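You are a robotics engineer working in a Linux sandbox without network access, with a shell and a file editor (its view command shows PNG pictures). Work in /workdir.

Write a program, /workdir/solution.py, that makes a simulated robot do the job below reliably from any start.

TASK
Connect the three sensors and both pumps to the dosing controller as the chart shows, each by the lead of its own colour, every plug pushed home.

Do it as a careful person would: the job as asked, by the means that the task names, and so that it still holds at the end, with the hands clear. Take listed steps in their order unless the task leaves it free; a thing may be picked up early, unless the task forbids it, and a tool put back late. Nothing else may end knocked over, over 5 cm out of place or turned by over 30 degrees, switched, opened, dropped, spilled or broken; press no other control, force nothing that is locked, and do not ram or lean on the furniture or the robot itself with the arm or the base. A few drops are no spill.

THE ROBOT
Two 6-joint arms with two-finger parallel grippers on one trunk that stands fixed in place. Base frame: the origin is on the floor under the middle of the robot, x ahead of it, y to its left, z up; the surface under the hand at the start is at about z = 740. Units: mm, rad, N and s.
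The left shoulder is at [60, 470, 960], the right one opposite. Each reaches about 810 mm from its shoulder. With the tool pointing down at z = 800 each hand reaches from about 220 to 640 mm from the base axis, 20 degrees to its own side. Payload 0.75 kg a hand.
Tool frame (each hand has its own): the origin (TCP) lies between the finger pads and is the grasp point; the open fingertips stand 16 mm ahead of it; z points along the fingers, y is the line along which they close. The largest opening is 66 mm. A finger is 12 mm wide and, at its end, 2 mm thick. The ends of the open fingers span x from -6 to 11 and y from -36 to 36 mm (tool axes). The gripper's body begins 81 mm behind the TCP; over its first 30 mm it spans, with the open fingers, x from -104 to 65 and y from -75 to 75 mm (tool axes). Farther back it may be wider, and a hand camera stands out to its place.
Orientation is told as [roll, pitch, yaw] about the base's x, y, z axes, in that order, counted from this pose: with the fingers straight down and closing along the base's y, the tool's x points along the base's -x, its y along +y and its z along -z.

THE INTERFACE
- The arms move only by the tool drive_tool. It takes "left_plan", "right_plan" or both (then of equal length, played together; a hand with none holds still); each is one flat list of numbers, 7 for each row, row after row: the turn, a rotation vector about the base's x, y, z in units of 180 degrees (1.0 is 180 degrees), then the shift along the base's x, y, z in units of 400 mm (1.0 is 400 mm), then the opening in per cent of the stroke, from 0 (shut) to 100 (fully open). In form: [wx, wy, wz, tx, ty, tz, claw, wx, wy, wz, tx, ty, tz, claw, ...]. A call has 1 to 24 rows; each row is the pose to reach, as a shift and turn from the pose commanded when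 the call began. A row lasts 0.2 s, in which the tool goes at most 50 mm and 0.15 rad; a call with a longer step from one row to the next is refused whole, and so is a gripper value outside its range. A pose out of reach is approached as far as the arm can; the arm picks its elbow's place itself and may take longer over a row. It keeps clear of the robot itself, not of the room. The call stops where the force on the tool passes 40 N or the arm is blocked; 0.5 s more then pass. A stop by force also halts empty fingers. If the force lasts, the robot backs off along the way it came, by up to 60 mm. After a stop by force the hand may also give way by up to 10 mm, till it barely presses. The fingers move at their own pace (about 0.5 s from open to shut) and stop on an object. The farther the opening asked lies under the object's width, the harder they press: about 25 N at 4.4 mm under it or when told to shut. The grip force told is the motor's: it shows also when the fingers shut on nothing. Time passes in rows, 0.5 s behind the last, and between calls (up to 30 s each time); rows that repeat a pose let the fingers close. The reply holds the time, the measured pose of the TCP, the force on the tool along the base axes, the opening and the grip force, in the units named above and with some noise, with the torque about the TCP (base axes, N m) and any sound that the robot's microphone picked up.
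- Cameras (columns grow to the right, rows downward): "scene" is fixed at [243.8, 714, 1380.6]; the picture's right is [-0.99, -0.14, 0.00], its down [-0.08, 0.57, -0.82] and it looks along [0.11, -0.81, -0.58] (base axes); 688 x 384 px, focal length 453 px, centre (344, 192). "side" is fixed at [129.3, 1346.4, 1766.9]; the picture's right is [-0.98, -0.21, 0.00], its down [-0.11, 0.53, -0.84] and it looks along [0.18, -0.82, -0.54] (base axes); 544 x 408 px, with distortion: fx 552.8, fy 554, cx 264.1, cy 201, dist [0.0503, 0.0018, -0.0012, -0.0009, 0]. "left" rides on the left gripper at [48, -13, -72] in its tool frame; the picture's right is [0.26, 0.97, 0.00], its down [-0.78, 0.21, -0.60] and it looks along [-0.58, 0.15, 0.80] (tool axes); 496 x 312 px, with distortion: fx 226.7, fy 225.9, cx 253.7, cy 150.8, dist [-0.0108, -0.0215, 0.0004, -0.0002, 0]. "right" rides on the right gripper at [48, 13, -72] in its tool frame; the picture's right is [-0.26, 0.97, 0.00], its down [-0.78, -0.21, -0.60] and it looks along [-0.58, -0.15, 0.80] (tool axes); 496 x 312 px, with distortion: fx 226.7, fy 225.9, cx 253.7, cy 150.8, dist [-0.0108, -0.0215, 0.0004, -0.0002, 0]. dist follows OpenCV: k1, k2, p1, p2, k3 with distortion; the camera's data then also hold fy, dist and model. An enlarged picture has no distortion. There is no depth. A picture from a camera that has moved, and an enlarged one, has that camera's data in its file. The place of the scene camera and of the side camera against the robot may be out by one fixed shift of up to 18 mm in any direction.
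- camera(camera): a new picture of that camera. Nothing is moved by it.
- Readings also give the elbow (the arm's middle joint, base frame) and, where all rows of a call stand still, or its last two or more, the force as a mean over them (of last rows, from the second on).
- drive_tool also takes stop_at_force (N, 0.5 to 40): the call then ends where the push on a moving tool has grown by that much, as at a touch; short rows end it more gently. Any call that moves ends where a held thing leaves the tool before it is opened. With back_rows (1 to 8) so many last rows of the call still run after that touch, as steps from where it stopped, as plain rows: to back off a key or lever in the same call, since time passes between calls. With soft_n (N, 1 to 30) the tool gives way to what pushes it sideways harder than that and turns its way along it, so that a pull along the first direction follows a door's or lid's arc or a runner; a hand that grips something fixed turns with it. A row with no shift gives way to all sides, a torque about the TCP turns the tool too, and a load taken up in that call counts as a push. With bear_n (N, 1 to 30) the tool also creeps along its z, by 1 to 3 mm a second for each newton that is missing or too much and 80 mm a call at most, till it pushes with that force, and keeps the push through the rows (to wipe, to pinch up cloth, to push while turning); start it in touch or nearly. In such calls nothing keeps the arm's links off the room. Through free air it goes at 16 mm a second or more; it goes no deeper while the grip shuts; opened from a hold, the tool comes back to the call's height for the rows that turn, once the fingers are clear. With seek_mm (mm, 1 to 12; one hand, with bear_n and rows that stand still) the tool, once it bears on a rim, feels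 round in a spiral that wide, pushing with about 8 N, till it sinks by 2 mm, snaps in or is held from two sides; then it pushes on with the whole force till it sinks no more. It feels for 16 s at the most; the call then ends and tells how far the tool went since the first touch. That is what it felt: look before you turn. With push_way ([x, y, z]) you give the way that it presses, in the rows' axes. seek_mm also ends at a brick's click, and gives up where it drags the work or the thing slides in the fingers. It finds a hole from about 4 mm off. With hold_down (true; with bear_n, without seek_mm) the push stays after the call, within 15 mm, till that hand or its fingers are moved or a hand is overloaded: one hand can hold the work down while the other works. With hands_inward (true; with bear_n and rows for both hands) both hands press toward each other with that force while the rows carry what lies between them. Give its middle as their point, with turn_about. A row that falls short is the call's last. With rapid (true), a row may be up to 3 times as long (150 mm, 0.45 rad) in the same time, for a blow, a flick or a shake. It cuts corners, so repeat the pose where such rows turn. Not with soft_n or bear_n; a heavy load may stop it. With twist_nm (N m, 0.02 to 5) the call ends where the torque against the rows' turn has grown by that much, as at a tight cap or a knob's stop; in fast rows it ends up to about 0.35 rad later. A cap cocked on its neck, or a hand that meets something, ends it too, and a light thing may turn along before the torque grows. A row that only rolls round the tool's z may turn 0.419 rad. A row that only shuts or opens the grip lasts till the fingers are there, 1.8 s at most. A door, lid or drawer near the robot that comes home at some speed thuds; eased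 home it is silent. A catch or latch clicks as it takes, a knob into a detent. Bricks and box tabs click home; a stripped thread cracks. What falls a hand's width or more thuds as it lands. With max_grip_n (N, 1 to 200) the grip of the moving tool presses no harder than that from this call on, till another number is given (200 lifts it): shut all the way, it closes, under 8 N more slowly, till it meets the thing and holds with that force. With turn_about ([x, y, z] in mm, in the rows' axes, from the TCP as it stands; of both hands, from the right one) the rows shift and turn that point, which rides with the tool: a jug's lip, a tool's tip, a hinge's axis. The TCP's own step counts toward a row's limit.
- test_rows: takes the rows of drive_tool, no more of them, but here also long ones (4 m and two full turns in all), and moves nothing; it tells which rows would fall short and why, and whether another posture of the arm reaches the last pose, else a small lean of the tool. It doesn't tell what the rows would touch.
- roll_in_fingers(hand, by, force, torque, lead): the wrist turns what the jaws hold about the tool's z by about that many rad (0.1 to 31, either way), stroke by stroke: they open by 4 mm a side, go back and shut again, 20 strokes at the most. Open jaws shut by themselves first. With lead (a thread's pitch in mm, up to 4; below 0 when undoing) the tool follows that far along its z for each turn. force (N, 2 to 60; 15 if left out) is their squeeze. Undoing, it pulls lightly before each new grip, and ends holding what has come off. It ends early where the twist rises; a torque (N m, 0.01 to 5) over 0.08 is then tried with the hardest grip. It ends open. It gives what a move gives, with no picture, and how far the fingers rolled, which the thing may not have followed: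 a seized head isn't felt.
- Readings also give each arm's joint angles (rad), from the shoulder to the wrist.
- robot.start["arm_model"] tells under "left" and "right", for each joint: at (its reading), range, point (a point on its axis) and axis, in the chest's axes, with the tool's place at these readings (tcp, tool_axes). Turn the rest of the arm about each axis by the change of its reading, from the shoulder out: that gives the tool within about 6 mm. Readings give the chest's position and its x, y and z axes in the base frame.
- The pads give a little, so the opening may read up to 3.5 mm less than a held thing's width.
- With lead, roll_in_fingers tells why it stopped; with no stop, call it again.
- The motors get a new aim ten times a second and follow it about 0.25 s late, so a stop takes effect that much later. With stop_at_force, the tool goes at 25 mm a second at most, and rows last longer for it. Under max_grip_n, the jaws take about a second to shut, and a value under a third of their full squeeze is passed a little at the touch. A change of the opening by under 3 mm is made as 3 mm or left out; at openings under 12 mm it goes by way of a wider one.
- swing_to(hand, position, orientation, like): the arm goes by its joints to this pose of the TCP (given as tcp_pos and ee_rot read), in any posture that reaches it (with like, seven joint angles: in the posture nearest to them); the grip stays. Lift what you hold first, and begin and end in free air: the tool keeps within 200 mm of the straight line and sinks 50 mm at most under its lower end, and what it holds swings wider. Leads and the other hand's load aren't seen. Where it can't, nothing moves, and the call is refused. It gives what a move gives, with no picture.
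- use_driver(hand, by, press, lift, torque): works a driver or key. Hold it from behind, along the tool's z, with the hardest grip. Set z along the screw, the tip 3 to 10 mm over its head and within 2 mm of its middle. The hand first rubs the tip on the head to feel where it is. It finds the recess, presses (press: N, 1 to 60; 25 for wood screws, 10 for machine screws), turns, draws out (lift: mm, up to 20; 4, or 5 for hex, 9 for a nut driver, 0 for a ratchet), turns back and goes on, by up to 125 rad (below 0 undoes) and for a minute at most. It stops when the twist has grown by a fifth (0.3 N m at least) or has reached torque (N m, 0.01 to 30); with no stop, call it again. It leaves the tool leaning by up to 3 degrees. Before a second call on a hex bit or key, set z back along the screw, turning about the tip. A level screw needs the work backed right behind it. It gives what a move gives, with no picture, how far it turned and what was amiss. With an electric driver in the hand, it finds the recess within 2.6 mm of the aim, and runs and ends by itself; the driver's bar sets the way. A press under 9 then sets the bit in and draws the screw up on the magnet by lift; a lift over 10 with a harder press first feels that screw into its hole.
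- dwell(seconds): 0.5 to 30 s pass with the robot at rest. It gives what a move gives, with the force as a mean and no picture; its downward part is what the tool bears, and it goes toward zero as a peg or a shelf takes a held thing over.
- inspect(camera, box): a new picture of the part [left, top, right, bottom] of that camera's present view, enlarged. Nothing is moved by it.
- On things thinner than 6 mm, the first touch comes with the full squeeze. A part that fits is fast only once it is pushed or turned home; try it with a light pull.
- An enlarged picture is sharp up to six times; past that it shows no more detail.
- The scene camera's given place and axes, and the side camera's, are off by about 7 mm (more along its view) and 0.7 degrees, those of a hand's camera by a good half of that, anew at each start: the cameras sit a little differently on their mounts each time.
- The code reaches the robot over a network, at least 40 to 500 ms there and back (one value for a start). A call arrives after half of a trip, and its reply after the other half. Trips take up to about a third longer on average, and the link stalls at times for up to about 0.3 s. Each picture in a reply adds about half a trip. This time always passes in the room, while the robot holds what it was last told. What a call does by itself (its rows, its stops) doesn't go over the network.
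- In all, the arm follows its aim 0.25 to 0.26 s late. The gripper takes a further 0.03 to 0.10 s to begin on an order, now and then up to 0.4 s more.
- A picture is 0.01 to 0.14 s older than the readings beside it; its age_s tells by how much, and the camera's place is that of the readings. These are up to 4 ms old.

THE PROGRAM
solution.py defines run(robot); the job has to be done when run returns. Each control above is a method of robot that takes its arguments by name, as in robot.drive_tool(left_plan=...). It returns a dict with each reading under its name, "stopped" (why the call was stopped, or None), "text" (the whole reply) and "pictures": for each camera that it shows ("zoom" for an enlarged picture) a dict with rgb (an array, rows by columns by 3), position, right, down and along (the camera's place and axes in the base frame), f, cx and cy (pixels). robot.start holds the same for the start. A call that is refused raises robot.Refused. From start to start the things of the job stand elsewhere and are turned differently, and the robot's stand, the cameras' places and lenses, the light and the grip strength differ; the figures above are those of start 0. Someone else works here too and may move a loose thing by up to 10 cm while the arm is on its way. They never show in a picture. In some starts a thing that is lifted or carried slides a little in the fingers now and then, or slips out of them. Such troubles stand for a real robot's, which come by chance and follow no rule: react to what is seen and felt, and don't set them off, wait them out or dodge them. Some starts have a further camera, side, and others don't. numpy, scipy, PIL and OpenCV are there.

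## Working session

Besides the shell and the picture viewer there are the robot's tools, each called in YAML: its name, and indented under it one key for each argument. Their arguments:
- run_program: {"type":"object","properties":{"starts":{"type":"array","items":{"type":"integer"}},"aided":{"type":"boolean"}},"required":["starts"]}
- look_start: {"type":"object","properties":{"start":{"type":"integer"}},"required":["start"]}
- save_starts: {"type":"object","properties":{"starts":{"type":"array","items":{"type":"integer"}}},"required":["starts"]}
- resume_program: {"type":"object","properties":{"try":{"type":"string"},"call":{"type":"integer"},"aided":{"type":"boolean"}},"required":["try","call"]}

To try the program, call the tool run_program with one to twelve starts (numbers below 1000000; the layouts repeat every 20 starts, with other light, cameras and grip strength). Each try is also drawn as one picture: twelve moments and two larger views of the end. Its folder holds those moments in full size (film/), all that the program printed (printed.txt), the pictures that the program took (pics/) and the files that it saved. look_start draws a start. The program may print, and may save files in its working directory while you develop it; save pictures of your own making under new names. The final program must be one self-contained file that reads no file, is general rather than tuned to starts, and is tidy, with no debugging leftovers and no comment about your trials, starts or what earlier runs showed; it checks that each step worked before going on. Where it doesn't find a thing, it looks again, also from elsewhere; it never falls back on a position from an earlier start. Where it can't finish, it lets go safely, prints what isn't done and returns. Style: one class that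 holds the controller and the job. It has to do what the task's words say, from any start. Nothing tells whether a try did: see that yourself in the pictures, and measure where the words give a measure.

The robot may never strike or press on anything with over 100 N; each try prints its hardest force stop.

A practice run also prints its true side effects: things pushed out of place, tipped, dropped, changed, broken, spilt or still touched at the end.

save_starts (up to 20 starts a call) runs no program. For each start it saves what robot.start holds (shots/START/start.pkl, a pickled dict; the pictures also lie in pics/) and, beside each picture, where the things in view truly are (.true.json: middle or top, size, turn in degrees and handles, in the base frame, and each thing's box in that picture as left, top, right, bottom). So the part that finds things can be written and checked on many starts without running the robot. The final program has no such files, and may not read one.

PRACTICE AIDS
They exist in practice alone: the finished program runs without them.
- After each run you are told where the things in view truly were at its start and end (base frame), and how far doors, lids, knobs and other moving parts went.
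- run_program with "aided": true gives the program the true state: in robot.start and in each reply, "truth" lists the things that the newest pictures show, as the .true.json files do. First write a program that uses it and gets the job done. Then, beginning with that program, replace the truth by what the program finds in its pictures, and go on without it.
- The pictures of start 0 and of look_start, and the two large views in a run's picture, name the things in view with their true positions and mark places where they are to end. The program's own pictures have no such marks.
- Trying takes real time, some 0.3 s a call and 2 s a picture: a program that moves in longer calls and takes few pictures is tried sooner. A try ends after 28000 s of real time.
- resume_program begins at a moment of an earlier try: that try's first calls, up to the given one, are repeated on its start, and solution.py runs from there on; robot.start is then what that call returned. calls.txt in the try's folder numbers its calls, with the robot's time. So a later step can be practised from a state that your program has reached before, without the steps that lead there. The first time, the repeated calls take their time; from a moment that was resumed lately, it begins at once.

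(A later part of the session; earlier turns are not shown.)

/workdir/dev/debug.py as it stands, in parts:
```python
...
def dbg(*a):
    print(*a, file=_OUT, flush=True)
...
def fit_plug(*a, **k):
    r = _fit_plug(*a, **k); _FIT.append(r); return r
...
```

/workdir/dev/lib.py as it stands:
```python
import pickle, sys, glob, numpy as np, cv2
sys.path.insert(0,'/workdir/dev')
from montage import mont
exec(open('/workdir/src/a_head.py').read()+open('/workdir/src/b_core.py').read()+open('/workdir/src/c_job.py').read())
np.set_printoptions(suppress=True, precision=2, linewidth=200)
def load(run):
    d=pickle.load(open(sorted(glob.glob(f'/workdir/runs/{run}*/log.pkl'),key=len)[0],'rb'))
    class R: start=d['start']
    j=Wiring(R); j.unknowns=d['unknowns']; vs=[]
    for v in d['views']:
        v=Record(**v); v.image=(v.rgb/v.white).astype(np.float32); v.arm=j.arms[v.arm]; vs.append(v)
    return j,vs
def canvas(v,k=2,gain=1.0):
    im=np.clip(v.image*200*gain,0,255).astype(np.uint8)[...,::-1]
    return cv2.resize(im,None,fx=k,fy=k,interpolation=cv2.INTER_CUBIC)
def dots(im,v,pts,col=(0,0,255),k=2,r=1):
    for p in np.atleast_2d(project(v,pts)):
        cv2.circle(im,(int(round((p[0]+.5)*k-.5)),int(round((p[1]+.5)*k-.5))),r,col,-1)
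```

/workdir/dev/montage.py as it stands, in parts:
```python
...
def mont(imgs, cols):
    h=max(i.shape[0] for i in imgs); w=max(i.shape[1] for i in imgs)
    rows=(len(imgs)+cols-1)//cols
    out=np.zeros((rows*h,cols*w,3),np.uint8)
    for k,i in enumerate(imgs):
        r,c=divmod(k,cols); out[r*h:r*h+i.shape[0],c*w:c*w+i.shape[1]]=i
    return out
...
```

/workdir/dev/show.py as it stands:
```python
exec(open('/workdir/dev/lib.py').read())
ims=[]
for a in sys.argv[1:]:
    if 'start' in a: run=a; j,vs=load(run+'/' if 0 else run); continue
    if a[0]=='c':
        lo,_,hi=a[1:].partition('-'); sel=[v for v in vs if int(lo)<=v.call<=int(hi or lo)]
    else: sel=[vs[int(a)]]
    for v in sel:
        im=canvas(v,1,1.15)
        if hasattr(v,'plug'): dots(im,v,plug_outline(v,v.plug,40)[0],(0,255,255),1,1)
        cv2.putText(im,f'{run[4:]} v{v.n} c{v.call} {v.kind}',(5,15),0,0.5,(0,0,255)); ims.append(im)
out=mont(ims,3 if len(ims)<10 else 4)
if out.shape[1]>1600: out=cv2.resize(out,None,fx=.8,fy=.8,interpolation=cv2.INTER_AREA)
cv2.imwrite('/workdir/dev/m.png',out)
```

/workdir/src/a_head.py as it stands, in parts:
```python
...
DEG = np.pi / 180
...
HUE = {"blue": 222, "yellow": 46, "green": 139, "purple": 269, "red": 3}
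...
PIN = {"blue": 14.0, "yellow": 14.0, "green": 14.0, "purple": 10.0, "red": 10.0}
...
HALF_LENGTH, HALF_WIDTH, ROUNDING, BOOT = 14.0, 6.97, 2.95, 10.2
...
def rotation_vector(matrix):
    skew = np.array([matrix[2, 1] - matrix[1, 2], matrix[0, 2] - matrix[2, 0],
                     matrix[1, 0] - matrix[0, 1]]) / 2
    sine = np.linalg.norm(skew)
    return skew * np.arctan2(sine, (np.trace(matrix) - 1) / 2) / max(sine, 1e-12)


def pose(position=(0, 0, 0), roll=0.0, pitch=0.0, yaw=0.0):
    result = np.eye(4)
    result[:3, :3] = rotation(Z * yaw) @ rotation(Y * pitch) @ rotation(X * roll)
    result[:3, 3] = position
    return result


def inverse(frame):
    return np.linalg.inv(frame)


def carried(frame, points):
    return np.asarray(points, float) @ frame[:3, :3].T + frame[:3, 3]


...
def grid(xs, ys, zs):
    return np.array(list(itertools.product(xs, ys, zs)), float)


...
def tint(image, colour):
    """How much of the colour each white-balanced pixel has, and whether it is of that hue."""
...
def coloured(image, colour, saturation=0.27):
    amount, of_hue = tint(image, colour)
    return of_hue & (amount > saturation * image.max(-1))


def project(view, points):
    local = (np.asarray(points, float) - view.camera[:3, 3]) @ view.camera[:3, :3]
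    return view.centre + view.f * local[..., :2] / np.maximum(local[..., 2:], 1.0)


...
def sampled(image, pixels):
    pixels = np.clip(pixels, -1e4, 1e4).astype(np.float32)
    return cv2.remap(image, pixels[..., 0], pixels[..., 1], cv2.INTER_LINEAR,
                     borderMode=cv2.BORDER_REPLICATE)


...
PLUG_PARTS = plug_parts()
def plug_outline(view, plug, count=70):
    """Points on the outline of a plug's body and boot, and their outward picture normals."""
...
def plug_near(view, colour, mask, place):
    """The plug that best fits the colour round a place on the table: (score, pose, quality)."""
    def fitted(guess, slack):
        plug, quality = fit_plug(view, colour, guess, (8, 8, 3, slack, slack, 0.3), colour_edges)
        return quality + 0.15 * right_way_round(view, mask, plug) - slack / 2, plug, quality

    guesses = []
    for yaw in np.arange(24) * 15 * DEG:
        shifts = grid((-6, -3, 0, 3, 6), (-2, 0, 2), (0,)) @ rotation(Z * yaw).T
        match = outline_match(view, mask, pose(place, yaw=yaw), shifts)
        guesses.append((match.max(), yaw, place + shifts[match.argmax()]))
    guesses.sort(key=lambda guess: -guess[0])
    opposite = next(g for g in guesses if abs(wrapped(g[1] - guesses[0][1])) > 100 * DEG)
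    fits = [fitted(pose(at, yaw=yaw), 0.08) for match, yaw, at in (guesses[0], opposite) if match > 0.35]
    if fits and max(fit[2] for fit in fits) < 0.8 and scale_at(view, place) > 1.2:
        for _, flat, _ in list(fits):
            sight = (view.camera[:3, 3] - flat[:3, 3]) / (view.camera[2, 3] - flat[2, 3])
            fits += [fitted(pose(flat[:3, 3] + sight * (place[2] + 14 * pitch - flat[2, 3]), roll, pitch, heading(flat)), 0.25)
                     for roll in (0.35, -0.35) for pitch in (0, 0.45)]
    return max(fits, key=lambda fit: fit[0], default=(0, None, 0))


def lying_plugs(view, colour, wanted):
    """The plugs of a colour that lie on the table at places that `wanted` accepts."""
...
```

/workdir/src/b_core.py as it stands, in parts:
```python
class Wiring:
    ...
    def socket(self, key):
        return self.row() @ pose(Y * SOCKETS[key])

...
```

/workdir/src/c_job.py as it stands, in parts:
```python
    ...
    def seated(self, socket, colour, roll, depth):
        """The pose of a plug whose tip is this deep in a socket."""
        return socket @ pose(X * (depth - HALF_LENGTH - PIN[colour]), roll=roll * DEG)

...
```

View /workdir/dev/m.png

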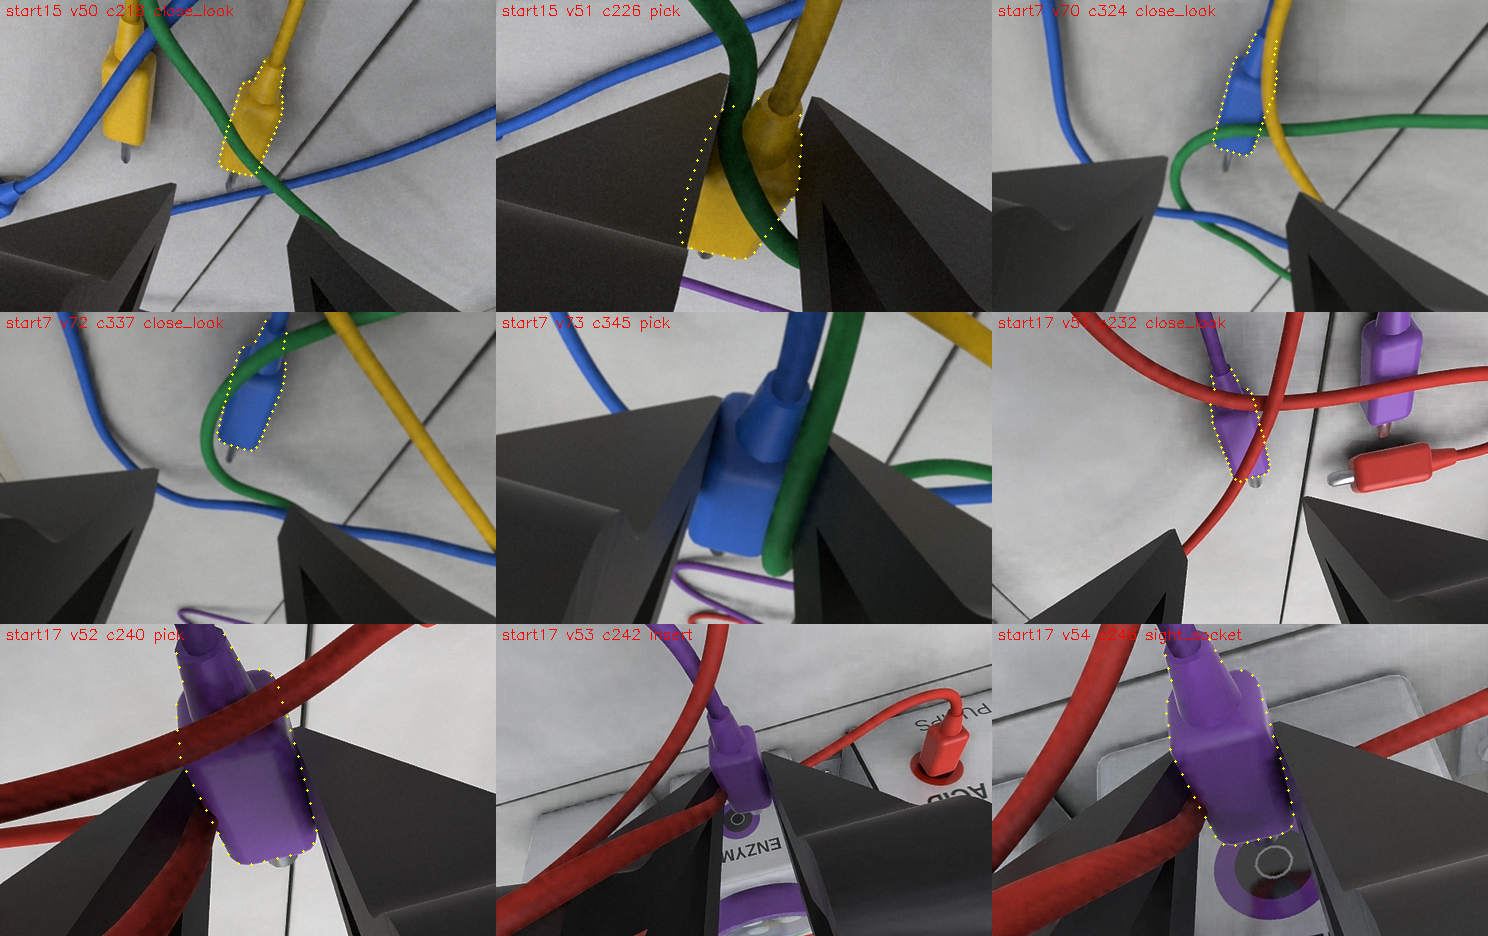

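```bash
cd /workdir; cp -r src src_v3; cat > dev/t30.py <<'E'
exec(open('/workdir/dev/lib.py').read())
import os,re
def covered(view, colour, plug):
    own = np.zeros(view.image.shape[:2], np.uint8)
    for part in PLUG_PARTS[:2]:
        cv2.fillConvexPoly(own, cv2.convexHull(project(view, carried(plug, part)).round().astype(np.int32)), 1)
    other=np.any([coloured(view.image, c, 0.35) for c in HUE if c!=colour], axis=0)
    top=grid(np.arange(-23,14,1.),(-2,0,2),(0,)); top[:,2]=np.interp(top[:,0],(-24,-14.5,-13),(3,4.5,7))
    a=sampled(other.astype(np.float32),project(view,carried(plug,top))[None])[0]
    pin=grid(np.arange(15,15+PIN[colour],1.),(0,),(3,))
    b=sampled(other.astype(np.float32),project(view,carried(plug,pin))[None])[0]
    return other[own>0].mean(), a.mean(), b.mean()
rows=[]
for d in sorted(glob.glob('/workdir/runs/01[2345]_start*')):
    if not os.path.exists(d+'/log.pkl'): continue
    run=os.path.basename(d); j,vs=load(run)
    L=open(d+'/dbg.txt').read().split('\n')
    for i,l in enumerate(L):
        m=re.match(r'  close v(\d+) (\w\w)\(.* c(\S+?)\*?\)',l)
        if not m: continue
        v=vs[int(m[1])]; colour=[c for c in HUE if c[:2]==m[2]][0]
        out=[]
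        for l2 in L[i+1:]:
            if l2.startswith(('PLAN','CHECK','END')): break
            if l2.startswith(('XX',' LAY',' SHED',' AGAIN')): out.append(l2.strip()[:60])
        c=covered(v,colour,v.plug)
        rows.append((c[1],c[0],c[2],float(m[3]),run,v.n,out))
for r in sorted(rows,key=lambda r:-r[0]-r[3]/10-r[2]/10):
    if r[0]>0.01 or r[1]>0.02 or r[2]>0.05 or r[3]>0.25 or r[6]: print('top %.2f sil %.2f pin %.2f crowd %.1f'%r[:4],*r[4:])
print(len(rows))
E
python3 dev/t30.py
```

```text
top 0.33 sil 0.29 pin 0.00 crowd 1.0 015_start17 51 ['AGAIN c258 pud 2.5']
top 0.20 sil 0.28 pin 0.00 crowd 0.3 015_start7 70 ['XX c331 t418.2 pick: the fingers hold 3.2 mm, not a plug']
top 0.13 sil 0.11 pin 0.10 crowd 0.9 015_start15 50 ['XX c227 t412.7 move: the arm was stopped: stopped in row 10 ', 'LAY c228 yed']
top 0.15 sil 0.18 pin 0.00 crowd 0.3 015_start7 72 ["XX c345 t437.0 measure_held: the plug can't be made out betw", 'LAY c346 bld']
top 0.15 sil 0.16 pin 0.00 crowd 0.2 014_start13 62 []
top 0.10 sil 0.08 pin 0.00 crowd 0.2 014_start6 33 []
top 0.09 sil 0.08 pin 0.00 crowd 0.2 015_start14 41 []
top 0.03 sil 0.10 pin 0.00 crowd 0.7 015_start7 52 []
top 0.04 sil 0.15 pin 0.00 crowd 0.6 014_start6 55 []
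top 0.08 sil 0.13 pin 0.00 crowd 0.1 015_start17 39 []
top 0.08 sil 0.10 pin 0.00 crowd 0.1 014_start1 31 []
top 0.00 sil 0.00 pin 0.00 crowd 0.9 014_start1 107 ['XX c614 t822.3 insert: the plug does not go in', 'LAY c615 bld']
top 0.00 sil 0.00 pin 0.00 crowd 0.9 014_start6 77 []
top 0.00 sil 0.00 pin 0.53 crowd 0.1 014_start1 25 []
top 0.00 sil 0.00 pin 0.48 crowd 0.0 015_start4 60 []
top 0.02 sil 0.00 pin 0.23 crowd 0.0 015_start4 54 []
top 0.00 sil 0.00 pin 0.00 crowd 0.4 014_start1 76 ['LAY c373 bld']
top 0.00 sil 0.07 pin 0.00 crowd 0.4 014_start6 88 []
top 0.02 sil 0.07 pin 0.00 crowd 0.0 015_start5 34 []
top 0.00 sil 0.00 pin 0.00 crowd 0.1 014_start1 103 ['XX c550 t744.4 pick: something is in the way of the fingers']
top 0.00 sil 0.00 pin 0.00 crowd 0.1 014_start1 118 ['XX c716 t941.4 insert: the plug does not go in', 'LAY c717 bld']
top 0.00 sil 0.00 pin 0.00 crowd 0.0 014_start1 15 ['XX c41 t50.8 pick: the fingers hold 15.2 mm, not a plug']
top 0.00 sil 0.00 pin 0.00 crowd 0.0 014_start1 23 ['XX c86 t114.0 pick: the fingers hold 15.4 mm, not a plug']
top 0.00 sil 0.00 pin 0.00 crowd 0.0 014_start1 72 ['XX c344 t452.6 pick: the fingers hold 15.4 mm, not a plug']
top 0.00 sil 0.00 pin 0.00 crowd 0.0 014_start1 74 ['XX c358 t470.6 pick: the fingers hold 15.4 mm, not a plug']
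top 0.00 sil 0.00 pin 0.00 crowd 0.0 014_start1 85 ['XX c481 t625.9 insert: the plug does not go in', 'LAY c482 bld']
top 0.00 sil 0.00 pin 0.00 crowd 0.0 014_start13 22 ['XX c71 t100.6 pick: the fingers hold 15.1 mm, not a plug']
top 0.00 sil 0.00 pin 0.00 crowd 0.0 014_start6 67 ['XX c299 t375.2 pick: the fingers hold 15.6 mm, not a plug']
top 0.00 sil 0.00 pin 0.00 crowd 0.0 014_start6 69 ['XX c311 t389.7 pick: the fingers hold 15.5 mm, not a plug']
top 0.00 sil 0.00 pin 0.00 crowd 0.0 014_start6 71 ['LAY c325 blc']
top 0.00 sil 0.00 pin 0.00 crowd 0.0 014_start6 83 ['XX c377 t473.6 pick: the fingers hold 15.0 mm, not a plug']
top 0.00 sil 0.00 pin 0.00 crowd 0.0 014_start6 85 ['LAY c391 grd']
top 0.00 sil 0.00 pin 0.00 crowd 0.0 015_start10 21 ['SHED c88']
top 0.00 sil 0.00 pin 0.00 crowd 0.0 015_start10 65 ['AGAIN c327 bld 1.0']
top 0.00 sil 0.00 pin 0.00 crowd 0.0 015_start10 72 ['XX c350 t490.9 pick: something is in the way of the fingers']
top 0.00 sil 0.00 pin 0.00 crowd 0.0 015_start14 33 ['SHED c157']
top 0.00 sil 0.00 pin 0.00 crowd 0.0 015_start14 59 ['SHED c298']
top 0.00 sil 0.00 pin 0.00 crowd 0.0 015_start17 21 ['LAY c71 red']
top 0.00 sil 0.00 pin 0.00 crowd 0.0 015_start17 24 ['SHED c106']
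top 0.00 sil 0.00 pin 0.00 crowd 0.0 015_start17 67 ['SHED c333']
top 0.00 sil 0.00 pin 0.00 crowd 0.0 015_start4 39 ['LAY c160 grd']
182
```

```bash
cd /workdir; python3 dev/show.py 014_start13 62 014_start6 33 55 015_start14 41 015_start17 39 014_start1 31 25 015_start7 52 015_start4 60; grep -n -A14 -E 'push from' runs/015_start10/dbg.txt | sed -n '16,36p' | cut -c1-200;  grep -B8 -E 'SHED' runs/015_start17/dbg.txt runs/015_start14/dbg.txt -h| cut -c1-200
```

```text
--
91:  push from [-3.  -1.2  0.9] aim [0.  0.3]
92-   press c83 f0 want [3.5 0.  0.3] tip [ 0.2 -1.7 -0.9] F [-18.6, 10.1, 2.0]
93-   press c84 f0 want [3.5 0.  0.3] tip [ 0.3 -1.7 -0.8] F [-19.5, 10.2, 3.4]
94-   press c85 f0 want [5.5 0.8 0.9] tip [ 0.7 -2.  -1.8] F [-24.2, 13.6, 5.4]
95-   press c86 f0 want [7.5 1.  1.4] tip [ 0.8 -2.3 -1.6] F [-12.0, 3.2, -4.2]
96-  PUSH False
97-    move left c88 t127.4 to [490.1 203.  803.3] err [ 0.5  1.4 -0.3] [0.4 0.2 0.5] F [14.2, -9.7, -4.1] 
98- SHED c88
99-    move left c89 t128.9 to [455.  204.7 825.1] err [ 1.3 -2.3  1.5] [-0.2 -0.2 -0.2] F [12.2, -10.2, -4.6] 
100-    move left c90 t131.7 to [343.5 203.  876.3] err [ 1.8 -1.6  2.3] [ 0.9 -0.2  0.3] F [-12.4, 6.9, 0.9] 
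101-    move left c91 t134.7 to [458.  204.7 835.1] err [-2.   2.1  0. ] [-0.1  0.3 -1.2] F [11.2, -10.4, -4.8] 
102-  rings v25 {'bld': 31, 'grd': 24, 'blc': 40} local [ 0.2 -0.5  0. ] [-0.  -0.   0.1] row [531.3  16.1   2.4] 0.83
103-    move left c93 t136.6 to [474.5 204.3 808.2] err [ 0.9 -0.6 -0.4] [-0.1 -0.4 -0.1] F [-10.6, 8.1, 3.0] 
104-    move left c94 t137.6 to [483.5 204.5 805.5] err [-1.3  2.2 -0.4] [0.3 0.3 0.4] F [-11.1, 7.5, 1.5] 
105-    move left c95 t138.8 to [492.5 204.6 805.5] err [-0.9  0.4 -1.8] [0.2 0.2 0.2] F [-12.3, 9.6, 0.9] 
--
109:  push from [-1.7 -0.8 -0.7] aim [0.  0.3]
110-   press c98 f0 want [3.5 0.  0.3] tip [ 1.9  0.5 -0.5] F [-13.6, 9.3, 1.2]
111-   press c99 f6g want [4.9 0.  0.3] tip [ 4.1  0.5 -0.8] F [-13.9, 6.9, 3.0]
112-   press c100 f6g want [7.1 0.  0.3] tip [ 6.   0.4 -0.7] F [-16.7, 9.2, 2.0]
   press c99 f6g want [4.5 0.  0.3] tip [ 2.5 -0.4 -0.4] F [-14.5, 5.6, 6.0]
   press c100 f3 want [4.5 0.2 0.6] tip [ 4.9 -0.5  0.6] F [-10.2, 1.6, 0.8]
   press c101 f10g want [7.9 0.  0.3] tip [ 5.9 -0.7  0.9] F [-19.1, 6.3, 7.7]
   press c102 f10g want [8.9 0.  0.3] tip [ 6.  -0.8  0.8] F [-23.4, 8.6, 7.7]
   press c103 f14g want [9.  0.  0.3] tip [ 6.3 -1.   0.8] F [-29.4, 12.3, 8.2]
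   press c104 f18g want [9.3 0.  0.3] tip [ 7.  -1.2  0.7] F [-32.3, 14.0, 8.2]
  PUSH False
    move left c106 t154.6 to [444.6 198.1 804.9] err [4.8 2.4 0.7] [ 0.9 -1.1 -0.9] F [10.5, -8.2, -6.8] 
 SHED c106
--
    move right c327 t463.4 to [ 452.4 -307.5  793.9] err [-0.8 -0.7 -3.1] [ 0.1  0.6 -0.2] F [-3.2, 0.1, -7.4] 
  push from [-3.3 -0.8 -3.1] aim [0.  0.3]
   press c328 f0 want [3.5 0.  0.3] tip [-0.6  0.5 -1.6] F [-16.8, -4.7, 9.1]
   press c329 f0 want [3.5 0.  0.3] tip [-0.4  0.7 -1.8] F [-20.3, -5.9, 12.8]
   press c330 f0 want [ 5.5 -0.4  1.4] tip [-0.6  1.1 -2.5] F [-21.9, -4.2, 9.4]
   press c331 f0 want [ 7.5 -0.5  1.7] tip [-0.5  1.2 -2.9] F [-26.8, -6.2, 9.8]
  PUSH False
    move right c333 t471.1 to [ 444.9 -307.   789.9] err [-2.2 -3.3 -1.3] [-0.5  0.4 -0.1] F [8.8, 4.7, -7.7] 
 SHED c333
--
   press c150 f6g want [7.3 0.  0.3] tip [ 7.  -0.4 -0.3] F [-14.6, 14.0, 3.8]
   press c151 f6g want [10.   0.   0.3] tip [ 8.3 -0.4 -0.1] F [-17.2, 14.5, 4.4]
   press c152 f6g want [11.3  0.   0.3] tip [ 8.6 -0.5 -0.2] F [-20.2, 19.4, 5.4]
   press c153 f17g want [10.1  0.   0.3] tip [ 9.5 -0.9 -0.3] F [-16.4, 7.4, 6.6]
   press c154 f21g want [11.   0.   0.3] tip [10.3 -0.5 -0.5] F [-23.6, 12.9, 6.4]
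   press c155 f25g want [11.8  0.   0.3] tip [10.5 -0.7 -0.5] F [-31.5, 18.0, 5.8]
  PUSH False
    move left c157 t211.1 to [446.2 -30.6 794.4] err [-1.7  2.4 -2.4] [0.7 0.5 0.3] F [12.6, -15.5, -7.0] 
 SHED c157
--
   press c291 f6g want [8.5 0.  0.3] tip [ 7.2  0.6 -0.2] F [-15.8, 13.6, 1.8]
   press c292 f6g want [10.2  0.   0.3] tip [ 8.8  0.4 -0.3] F [-18.4, 15.5, 3.9]
   press c293 f13g want [10.3  0.   0.3] tip [ 9.6  0.2 -0.2] F [-19.9, 12.9, 2.8]
   press c294 f17g want [11.1  0.   0.3] tip [10.   0.2 -0.3] F [-22.9, 13.0, 2.7]
   press c295 f21g want [11.5  0.   0.3] tip [10.8  0.3 -0.3] F [-28.9, 16.5, 3.4]
   press c296 f25g want [12.3  0.   0.3] tip [11.3  0.2 -0.3] F [-27.3, 11.7, 3.4]
  PUSH False
    move left c298 t406.0 to [442.9  54.6 799. ] err [ 2.4  0.6 -5. ] [ 0.2 -0.2 -0.3] F [12.6, -15.6, -5.8] 
 SHED c298
```

View /workdir/dev/m.png

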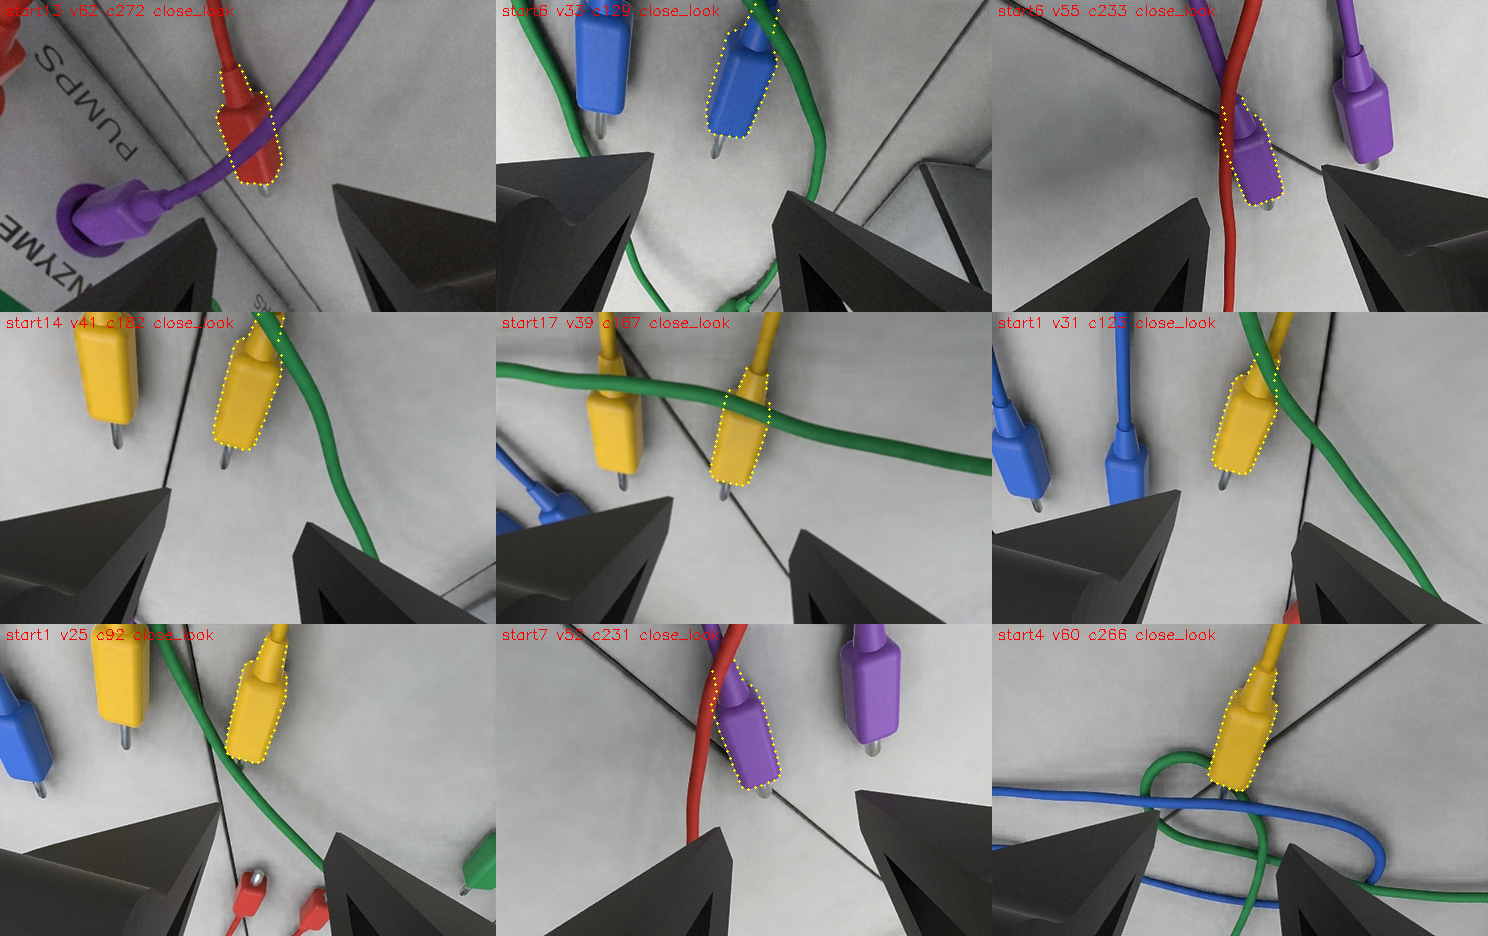

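```bash
cd /workdir; awk '/PLAN c229/,/PLAN c276/' runs/015_start17/dbg.txt | cut -c1-190; awk '/HOME v.* rec None/{p=1} p' runs/015_start17/dbg.txt | cut -c1-190 | head -40; grep -h -B3 'HOME.*None' runs/015_start2/dbg.txt runs/015_start5/dbg.txt | cut -c1-200
```

```text
PLAN c229 t326.8 pud right pu(343,-167,747 h103 q0.70 c0.3*) lean 0 tilt 22 cost 0.0
    move right c231 t334.0 to [ 345.1 -176.8  806.1] err [ 3.8 -0.7  2.8] [ 0.7  1.4 -0.3] F [2.6, 2.0, 4.7] 
  close v51 pu(342,-165,745 h103 q0.70 c1.0*) 3 21
    move right c233 t335.4 to [ 342.5 -166.2  787.6] err [ 0.9 -1.7 -0.6] [0.1 0.1 0.4] F [3.1, 1.8, 3.6] 
    move right c234 t336.4 to [ 342.5 -166.2  773.6] err [-0.  -1.1  0.3] [-0.   0.1 -0.3] F [3.8, 1.2, 4.8] 
    move right c235 t337.9 to [ 342.5 -166.2  764.6] err [ 0.2 -0.4  0.8] [ 0.  -0.2 -0. ] F [-4.1, -4.7, 6.2] 
    move right c236 t339.1 to [ 342.5 -166.2  757.6] err [0.6 1.2 1.9] [ 0.2 -0.4 -0.2] F [-3.4, -2.4, 9.8] 
    move right c237 t340.1 to [ 342.5 -166.2  757.6] err [0.6 0.5 0.6] [-0.2 -0.3  0.1] F [-6.8, -1.7, 7.7] 
  jaws 0 -> 13.3 33.4
    move right c239 t344.0 to [ 340.3 -166.2  827.6] err [-1.3  2.5 -0. ] [ 0.1  0.4 -0.2] F [-0.6, -0.8, -8.2] via
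  held v52 q0.73 n1 change [-2.6  0.9  1.3] [-1.2  0.1 -0.4]
 INSERT c240 pud roll 0
    move right c241 t348.2 to [ 419.9 -213.5  827.2] err [-4.9 12.3 -1.3] [ 2.5 -0.6  2.1] F [2.7, 3.5, 3.8] 
  rings v53 {'rec': 19, 'pud': 25} local [-0.  -0.   0.1] [ 0. -0.  0.] row [485.2   7.6   0.4] -0.23
    move right c243 t349.9 to [ 435.9 -213.6  800.1] err [-4.7 -2.5 -0.6] [0.  0.6 0.1] F [-8.1, -0.6, 2.9] 
    move right c244 t351.1 to [ 444.9 -213.7  797.4] err [ 0.3 -0.6 -1.8] [-0.5  0.   0.8] F [-6.6, -0.7, 4.0] 
    move right c245 t352.1 to [ 453.9 -213.7  797.4] err [-0.9 -0.1 -0.3] [ 0.  -0.1 -0.2] F [-9.3, -2.1, 2.5] 
  rings v54 {'pud': 25} local [0.4 0.3 0.6] [ 0. -0.  0.] row [485.2   7.6   0.4] -0.23
  held v54 q0.76 n1 change [-0.1  0.  -0. ] [ 0.2 -0.   0.6]
    move right c247 t353.4 to [ 459.1 -214.   796.8] err [-0.3  1.2 -1.2] [ 0.1 -0.2  0.3] F [-9.7, -2.7, 2.3] 
  push from [-2.8  1.4 -0.9] aim [0.  0.3]
   press c248 f0 want [3.5 0.  0.3] tip [ 2.6  0.2 -0. ] F [-10.5, -3.8, 1.6]
   press c249 f6g want [5.6 0.  0.3] tip [ 5.2 -0.  -0.5] F [-11.6, -1.0, 3.8]
   press c250 f13g want [6.7 0.  0.3] tip [ 7.3 -0.3 -0. ] F [-21.4, -4.2, 2.7]
   press c251 f13g want [8.8 0.  0.3] tip [ 8.   0.1 -0.1] F [-15.8, -0.5, 4.9]
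   press c252 f17g want [9.5 0.  0.3] tip [ 8.5  0.1 -0.1] F [-26.6, -6.6, 3.8]
   press c253 f21g want [10.   0.   0.3] tip [ 9.6  0.1 -0. ] F [-28.0, -3.9, 7.0]
   press c254 f21g want [11.1  0.   0.3] tip [9.9 0.1 0.1] F [-28.7, -4.4, 5.9]
  PUSH True
  jaws 30 -> 29.6 0.0
    move right c257 t367.3 to [ 453.7 -215.1  850.3] err [ 2.2 -1.9  1.1] [-0.2  0.2 -1. ] F [9.5, 5.9, -5.7] via
  rings v55 {'pud': 25} local [ 0.2  0.3 -0.1] [ 0. -0.  0.] row [485.    7.5   0.5] -0.26
 HOME v55 pud 2.5 q0.79 ring 25 [-2.5  0.2 -0.2] [-1.3  0.4 -1.1]
 AGAIN c258 pud 2.5
    move right c259 t368.7 to [ 445.6 -212.3  842. ] err [ 2.7 -2.3  1. ] [-0.4 -0.1 -0.7] F [2.8, 2.1, 4.2] 
  rings v56 {'pud': 22, 'red': 34} local [-0.1  0.2  0.3] [-0. -0. -0.] row [484.9   7.4   0.4] -0.27
    move right c261 t370.0 to [ 452.2 -212.5  825.3] err [ 3.  -2.4  0.4] [-0.  -0.4 -0.4] F [-8.7, -6.0, 2.5] 
    move right c262 t371.1 to [ 457.4 -212.5  812.3] err [ 1.  -0.4  1.4] [ 0.1 -0.1 -0. ] F [-9.2, -7.0, 3.4] 
    move right c263 t372.3 to [ 460.8 -212.5  804. ] err [-0.1  0.2  0. ] [ 0.1 -0.   0.2] F [-9.5, -6.1, 4.1] 
    move right c264 t373.5 to [ 463.4 -212.5  797.5] err [0.3 0.5 0.4] [ 0.1  0.2 -0.1] F [-7.8, -6.1, 4.1] 
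  jaws 0 -> 12.9 32.7
  push from [7.5 0.  0. ] aim [0. 0.]
   press c266 f13g want [9. 0. 0.] tip [ 7.7  0.1 -0.2] F [-21.1, -7.9, 5.2]
   press c267 f17g want [9.2 0.  0. ] tip [ 8.  -0.  -0.2] F [-17.9, -4.1, 5.8]
   press c268 f21g want [9.5 0.  0. ] tip [ 8.7 -0.  -0.2] F [-21.8, -3.9, 6.9]
   press c269 f25g want [10.2  0.   0. ] tip [ 9.   0.1 -0.4] F [-32.3, -12.0, 6.3]
  PUSH False
  jaws 30 -> 29.8 0.0
    move right c272 t386.1 to [ 446.6 -211.8  850.6] err [-2.9 -0.2 -0.2] [-0.5  0.3 -0.3] F [9.9, 7.8, -5.1] via
    move right c273 t388.4 to [ 284.1 -143.   882.4] err [0.4 1.8 8.6] [ 0.2 -0.4 -0.4] F [-3.6, -5.0, -4.3] 
  table v57 bl(249,20,746 h-95 q0.96 c0.0*) bl(210,24,747 h-96 q0.99 c0.0) pu(298,-185,745 h98 q0.95 c0.0*) re(329,-165,747 h105 q0.89 c0.0)
    move right c275 t392.9 to [ 324.9 -167.2  882.2] err [-1.7 -2.4 -6. ] [-1.5  1.9 -0.1] F [2.4, 3.4, 4.4] 
  table v58 bl(249,20,746 h-95 q0.96 c0.0*) bl(210,24,747 h-96 q0.99 c0.0) pu(297,-183,745 h99 q0.97 c0.0*) re(326,-164,747 h97 q0.82 c0.0*)
PLAN c276 t392.9 red right re(326,-164,747 h97 q0.82 c0.0*) lean 0 tilt 22 cost 1.0
 HOME v93 rec None q0.14 ring 25 [ 1.6 -0.2  0.1] [27.6 -0.3 -0.6]
    move right c435 t610.5 to [ 456.4 -125.6  859.4] err [ 0.7  1.7 -0.2] [0.3 1.1 0.2] F [11.2, 10.3, -3.6] 
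  rings v94 {'grc': 7, 'puc': 11, 'rec': 26} local [ 0.2  0.  -0.1] [ 0. -0. -0.] row [484.9   7.5   0.8] -0.34
 HOME v94 rec None q0.25 ring 26 [ 4.9 -0.2  0. ] [28.6 -0.1 -0. ]
    move right c437 t613.7 to [450.3 -89.8 859.3] err [1.8 2.1 2.6] [ 0.1 -2.4  0.1] F [-8.7, -11.1, -0.1] 
  rings v95 {'puc': 26, 'rec': 27} local [ 0.2  0.2 -0.1] [ 0. -0. -0.] row [484.9   7.5   0.8] -0.34
 HOME v95 rec None q0.26 ring 27 [ 5.7 -0.8  0.5] [-11.3   0.    0.2]
 AGAIN c438 rec 2.0
    move right c439 t615.5 to [ 446.4 -102.3  842.4] err [-0.5 -0.4 -1.4] [ 0.2  0.3 -0.2] F [9.3, 13.2, -3.8] 
  rings v96 {'puc': 19, 'rec': 25, 'pud': 22} local [-0.1  0.1  0.2] [ 0.1 -0.  -0. ] row [484.9   7.5   0.8] -0.33
    move right c441 t616.8 to [ 453.1 -102.3  825.7] err [1.3 1.8 1.9] [ 0.5 -0.1 -0.2] F [-9.7, -10.9, 0.4] 
    move right c442 t617.8 to [ 458.4 -102.4  812.7] err [-0.1 -0.3  0.5] [-0.1 -0.3  0.5] F [-6.2, -6.8, 3.4] 
    move right c443 t619.0 to [ 461.7 -102.4  804.4] err [-1.7 -0.8 -0.7] [-0.1  0.4 -0. ] F [-8.6, -10.3, 2.7] 
    move right c444 t620.3 to [ 464.4 -102.4  797.9] err [1.7 0.4 0.3] [ 0.3 -0.1 -0.1] F [-4.4, -3.5, 3.1] 
  jaws 0 -> 13.3 32.8
  push from [ 8. -0. -0.] aim [0. 0.]
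   press c446 f13g want [9.5 0.  0. ] tip [ 8.5  0.2 -0.3] F [-18.6, -9.5, 4.3]
   press c447 f17g want [10.  0.  0.] tip [ 8.8  0.5 -0.3] F [-25.7, -14.6, 3.9]
   press c448 f21g want [10.3  0.   0. ] tip [ 9.   0.7 -0.4] F [-23.4, -9.2, 6.5]
   press c449 f25g want [10.5  0.   0. ] tip [ 9.2  0.8 -0.2] F [-27.6, -9.2, 6.0]
  PUSH False
  jaws 30 -> 29.9 0.1
    move right c452 t632.9 to [ 448.1 -102.8  849.9] err [ 0.8 -1.5 -1.8] [-0.5  0.4 -0.4] F [7.8, 8.5, -4.7] via
    move right c453 t634.5 to [ 447.4 -212.2  859.4] err [1.6 1.2 4.8] [-0.2 -0.1  0.2] F [9.5, 9.5, -2.9] 
  rings v97 {'pud': 20, 'red': 14} local [-0.2  0.1  0.2] [-0.  0. -0.] row [484.9   7.5   0.8] -0.33
 HOME v97 pud 2.3 q0.88 ring 20 [-2.4  0.4 -0.1] [ 2.1 -0.2 -0.7]
 AGAIN c454 pud 2.3
    move right c455 t636.0 to [ 445.4 -212.3  842.3] err [-0.  -1.5 -1.8] [ 0.1  0.2 -0.2] F [2.6, 2.1, 4.1] 
  rings v98 {'pud': 20, 'red': 22} local [-0.2  0.3  0.6] [-0. -0. -0.] row [484.9   7.3   0.7] -0.34
    move right c457 t637.2 to [ 452.1 -212.5  825.6] err [-0.2 -0.5 -0.5] [-0.   0.1  0. ] F [-8.9, -6.9, 2.3] 
    move right c458 t638.3 to [ 457.3 -212.5  812.6] err [ 0.5 -0.1 -0.2] [-0.   0.1  0. ] F [-8.5, -6.2, 3.1] 
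    move right c459 t639.5 to [ 460.7 -212.5  804.3] err [ 0.3 -0.3 -0.2] [0.1 0.  0.1] F [-7.4, -5.5, 3.6] 
    move right c460 t640.7 to [ 463.3 -212.5  797.8] err [-0.3 -0.5  0.7] [ 0.  -0.2 -0.3] F [-8.2, -6.4, 5.0] 
  jaws 0 -> 12.9 33.0
  push from [ 7.7 -0.   0. ] aim [0. 0.]
   press c462 f13g want [9.2 0.  0. ] tip [ 8.1  0.2 -0.2] F [-18.5, -6.4, 5.8]
   press c463 f17g want [9.6 0.  0. ] tip [ 8.4  0.2 -0.1] F [-27.6, -11.3, 5.4]
   press c464 f21g want [9.9 0.  0. ] tip [ 8.9  0.2 -0.3] F [-26.1, -7.9, 6.3]
   press c465 f25g want [10.4  0.   0. ] tip [ 9.3  0.2 -0.3] F [-30.5, -9.7, 8.4]
  PUSH False
  jaws 30 -> 29.8 0.0
    move right c188 t286.4 to [ 493.4 -302.6  854.8] err [ 2.7 -0.6 -0.5] [-0.2  0.2 -0. ] F [12.2, 5.8, -6.0] via
  rings v44 {} local [0. 0. 0.] [0. 0. 0.] row [527.4  12.8   1.3] -0.15
 HOME v44 red None q0.75 ring None [2.  0.4 0.1] [ 0.4 -0.1  0.1]
--
CHECK c340 t523.9
    move right c341 t527.0 to [ 490.9 -301.5  860.3] err [1.8 1.8 8.7] [ 0.2 -0.7  0.6] F [12.4, 6.5, -3.8] 
  rings v75 {} local [0. 0. 0.] [0. 0. 0.] row [527.6  13.4   1.3] -0.05
 HOME v75 red None q0.78 ring None [ 1.8  0.4 -0.1] [ 0.5 -0.1 -0. ]
--
  jaws 30 -> 29.8 0.1
    move left c188 t296.9 to [492.3 369.7 847.7] err [-3.5 -0.1 -7.1] [ 0.4  1.1 -0.1] F [12.5, -4.4, -7.2] via
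  rings v44 {} local [0. 0. 0.] [0. 0. 0.] row [530.8  61.5  -0.7] 0.25
 HOME v44 bld None q0.78 ring None [-0.3  0.4  0.2] [-2.9  0.1 -0.4]
```

```bash
cd /workdir; echo "presses that ended True without a sound:"; for d in runs/01[45]_start*; do awk -v d=$d '/push from/{s=0} /snap|click/{s=1} /PUSH True/{if(!s) print d, prev} {prev=$0}' $d/dbg.txt; done | cut -c1-200; cat runs/015_start17/printed.txt
```

```text
presses that ended True without a sound:
runs/014_start13    press c473 f17g want [11.  0.  0.] tip [ 9.7 -0.5  0. ] F [-25.7, -11.3, 6.0]
runs/015_start10    press c338 f25g want [15.2  0.   0. ] tip [13.9  0.8 -0. ] F [-32.0, 6.2, 7.1]
runs/015_start15    press c380 f17g want [15.2  0.   0. ] tip [13.9  0.4  0. ] F [-26.1, 17.2, 5.4]
runs/015_start17    press c254 f21g want [11.1  0.   0.3] tip [9.9 0.1 0.1] F [-28.7, -4.4, 5.9]
connect: the plug is no longer where it was
all ten plugs are home
```

```bash
cd /workdir; cat > dev/t31.py <<'E'
exec(open('/workdir/dev/lib.py').read())
j,vs=load('015_start17'); key=('red','controller'); ims=[]
print([l for l in open('/workdir/runs/015_start17/dbg.txt') if 'INSERT' in l and 'rec' in l])
for n in (93,94,95):
    v=vs[n]; j.unknowns=v.unknowns; s=j.socket(key)
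    for sp in ((3,.5,.5,.2,.02,.02),(3,1.5,1.5,.2,.08,.08)):
        fits=[]
        for back,roll,yaw,pitch in itertools.product((0,5),(0,.5,-.5),(0,.15,-.15),(0,.15,-.15)):
            g=j.seated(s@pose(yaw=yaw,pitch=pitch),key[0],0,PIN['red']-back)@pose(roll=roll)
            p,q=fit_plug(v,'red',g,sp); fits.append((q,p,back,roll,yaw,pitch))
        fits.sort(key=lambda f:-f[0])
        for q,p,*r in fits[:2]:
            d=inverse(s)@p; print(n,sp[1],round(q,2),r,carried(d,X*14),rotation_vector(d[:3,:3])/DEG)
    im=canvas(v,1,1.15); dots(im,v,plug_outline(v,fits[0][1],40)[0],(0,255,255),1,1); ims.append(im)
cv2.imwrite('/workdir/dev/m.png',mont(ims,3))
E
python3 dev/t31.py
```

```text
[' INSERT c42 rec roll 0\n']
93 0.5 0.97 [0, 0, 0.15, 0] [-1.4  -1.12  0.  ] [-0.95  0.75 11.  ]
93 0.5 0.97 [5, 0, 0.15, 0] [-1.48 -1.12  0.08] [-1.01  0.78 10.96]
93 1.5 1.0 [5, 0.5, 0.15, -0.15] [ 0.06 -1.15 -1.12] [ 1.62 -2.4  12.22]
93 1.5 0.97 [0, 0.5, 0.15, -0.15] [ 0.37 -1.17 -1.34] [ 2.42 -3.12 12.49]
94 0.5 0.96 [0, 0, 0.15, 0] [-0.74 -0.81 -0.57] [ 1.72 -0.29 11.34]
94 0.5 0.95 [5, 0, 0.15, 0] [-0.79 -0.84 -0.51] [ 1.73 -0.26 11.35]
94 1.5 0.97 [0, 0, 0, 0] [-0.17 -0.43 -1.25] [ 0.83 -1.25 11.23]
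94 1.5 0.96 [5, 0, 0.15, -0.15] [ 0.21 -0.33 -1.27] [ 0.1  -4.44 10.26]
95 0.5 0.86 [5, 0, 0.15, 0] [-1.43 -0.95  0.36] [-6.06  0.64 10.59]
95 0.5 0.84 [0, 0, 0.15, 0] [-1.38 -0.96  0.31] [-5.99  0.64 10.6 ]
95 1.5 0.94 [0, 0, 0.15, 0] [-0.95 -1.14 -0.19] [-4.16 -0.39 11.4 ]
95 1.5 0.92 [5, -0.5, 0.15, -0.15] [-0.47 -1.21 -0.37] [-2.85 -3.09 12.79]
```

View /workdir/dev/m.png

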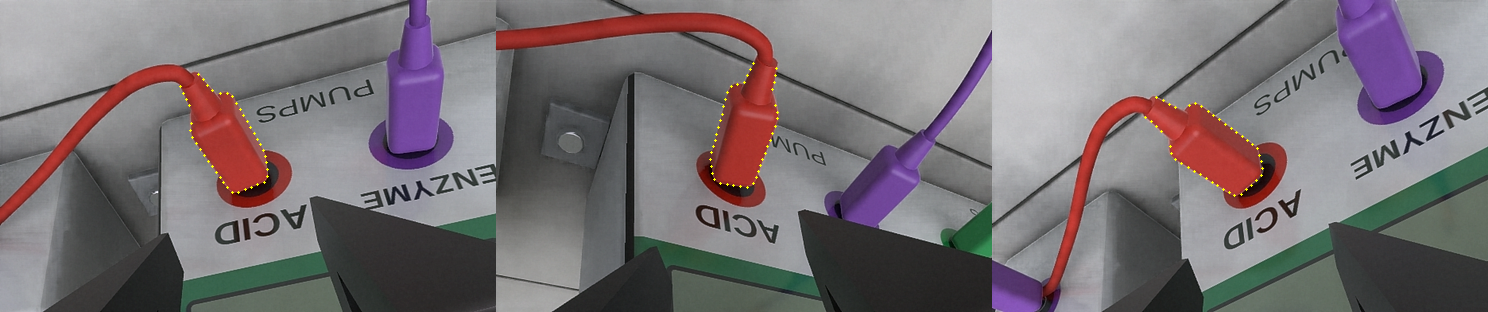

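```bash
cd /workdir; cat > dev/t32.py <<'E'
exec(open('/workdir/dev/lib.py').read())
import os,re
def cov(view, colour, plug, lo=-16):
    back = sampled(view.image, project(view, carried(plug, grid(range(lo, 14), (-3, 0, 3), (HALF_WIDTH,))))[None])
    return np.any([coloured(back, c, 0.35) for c in HUE if c != colour], axis=0).mean()
rows=[]
for d in sorted(glob.glob('/workdir/runs/01[45]_start*')):
    run=os.path.basename(d); j,vs=load(run)
    L=open(d+'/dbg.txt').read().split('\n')
    for i,l in enumerate(L):
        m=re.match(r'  close v(\d+) (\w\w)\(.* c(\S+?)\*?\)',l)
        if not m: continue
        v=vs[int(m[1])]; colour=[c for c in HUE if c[:2]==m[2]][0]
        out=[]
        for l2 in L[i+1:]:
            if l2.startswith(('PLAN','CHECK','END')): break
            if l2.startswith(('XX',' AGAIN')): out.append(l2.strip()[:60])
        o=vs[v.n-1]; far=-1
        if o.kind=='overlook':
            f=lying_plugs(o,colour,lambda p: np.linalg.norm(p-v.plug[:3,3])<20)
            if f: far=cov(o,colour,f[0].pose)
        rows.append((cov(v,colour,v.plug),cov(v,colour,v.plug,-20),far,float(m[3]),run,v.n,out))
for r in sorted(rows,key=lambda r:-r[0]):
    if r[0]>0.01 or r[1]>0.02 or r[2]>0.02: print('body %.2f more %.2f far %.2f crowd %.1f'%r[:4],*r[4:])
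E
python3 dev/t32.py
```

```text
body 0.29 more 0.35 far 0.19 crowd 1.0 015_start17 51 ['AGAIN c258 pud 2.5']
body 0.20 more 0.22 far 0.06 crowd 0.3 015_start7 70 ['XX c331 t418.2 pick: the fingers hold 3.2 mm, not a plug']
body 0.19 more 0.17 far 0.07 crowd 0.2 014_start13 62 []
body 0.17 more 0.15 far 0.03 crowd 0.9 015_start15 50 ['XX c227 t412.7 move: the arm was stopped: stopped in row 10 ']
body 0.07 more 0.12 far 0.00 crowd 0.1 015_start17 39 []
body 0.03 more 0.03 far 0.00 crowd 0.0 015_start4 54 []
body 0.03 more 0.09 far 0.00 crowd 0.3 015_start7 72 ["XX c345 t437.0 measure_held: the plug can't be made out betw"]
body 0.01 more 0.01 far 0.00 crowd 0.0 015_start8 45 []
body 0.00 more 0.03 far 0.00 crowd 0.2 014_start6 33 []
```

```bash
cd /workdir; python3 - <<'E'
s=open('dev/t32.py').read()
s=s.replace("(-3, 0, 3)","(-2, 0, 2)").replace("return np.any([coloured(back, c, 0.35) for c in HUE if c != colour], axis=0).mean()","return 1-tint(back,colour)[1].mean()").replace("lo=-16","lo=-12").replace("range(lo, 14)","range(lo, 12)").replace("-20)","-17)")
open('dev/t32.py','w').write(s)
E
python3 dev/t32.py
```

```text
body 0.38 more 0.37 far 0.46 crowd 1.0 015_start17 51 ['AGAIN c258 pud 2.5']
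body 0.29 more 0.25 far 0.28 crowd 0.2 014_start13 62 []
body 0.25 more 0.21 far 0.22 crowd 0.9 015_start15 50 ['XX c227 t412.7 move: the arm was stopped: stopped in row 10 ']
body 0.24 more 0.23 far 0.24 crowd 0.3 015_start7 70 ['XX c331 t418.2 pick: the fingers hold 3.2 mm, not a plug']
body 0.00 more 0.03 far 0.00 crowd 0.0 014_start6 67 ['XX c299 t375.2 pick: the fingers hold 15.6 mm, not a plug']
body 0.00 more 0.07 far 0.00 crowd 0.0 014_start6 69 ['XX c311 t389.7 pick: the fingers hold 15.5 mm, not a plug']
body 0.00 more 0.03 far 0.00 crowd 0.0 014_start6 83 ['XX c377 t473.6 pick: the fingers hold 15.0 mm, not a plug']
body 0.00 more 0.03 far 0.00 crowd 0.0 014_start6 85 []
body 0.00 more 0.03 far -1.00 crowd 0.0 015_start15 14 []
body 0.00 more 0.11 far 0.00 crowd 0.1 015_start17 39 []
body 0.00 more 0.03 far 0.00 crowd 0.3 015_start7 72 ["XX c345 t437.0 measure_held: the plug can't be made out betw"]
```

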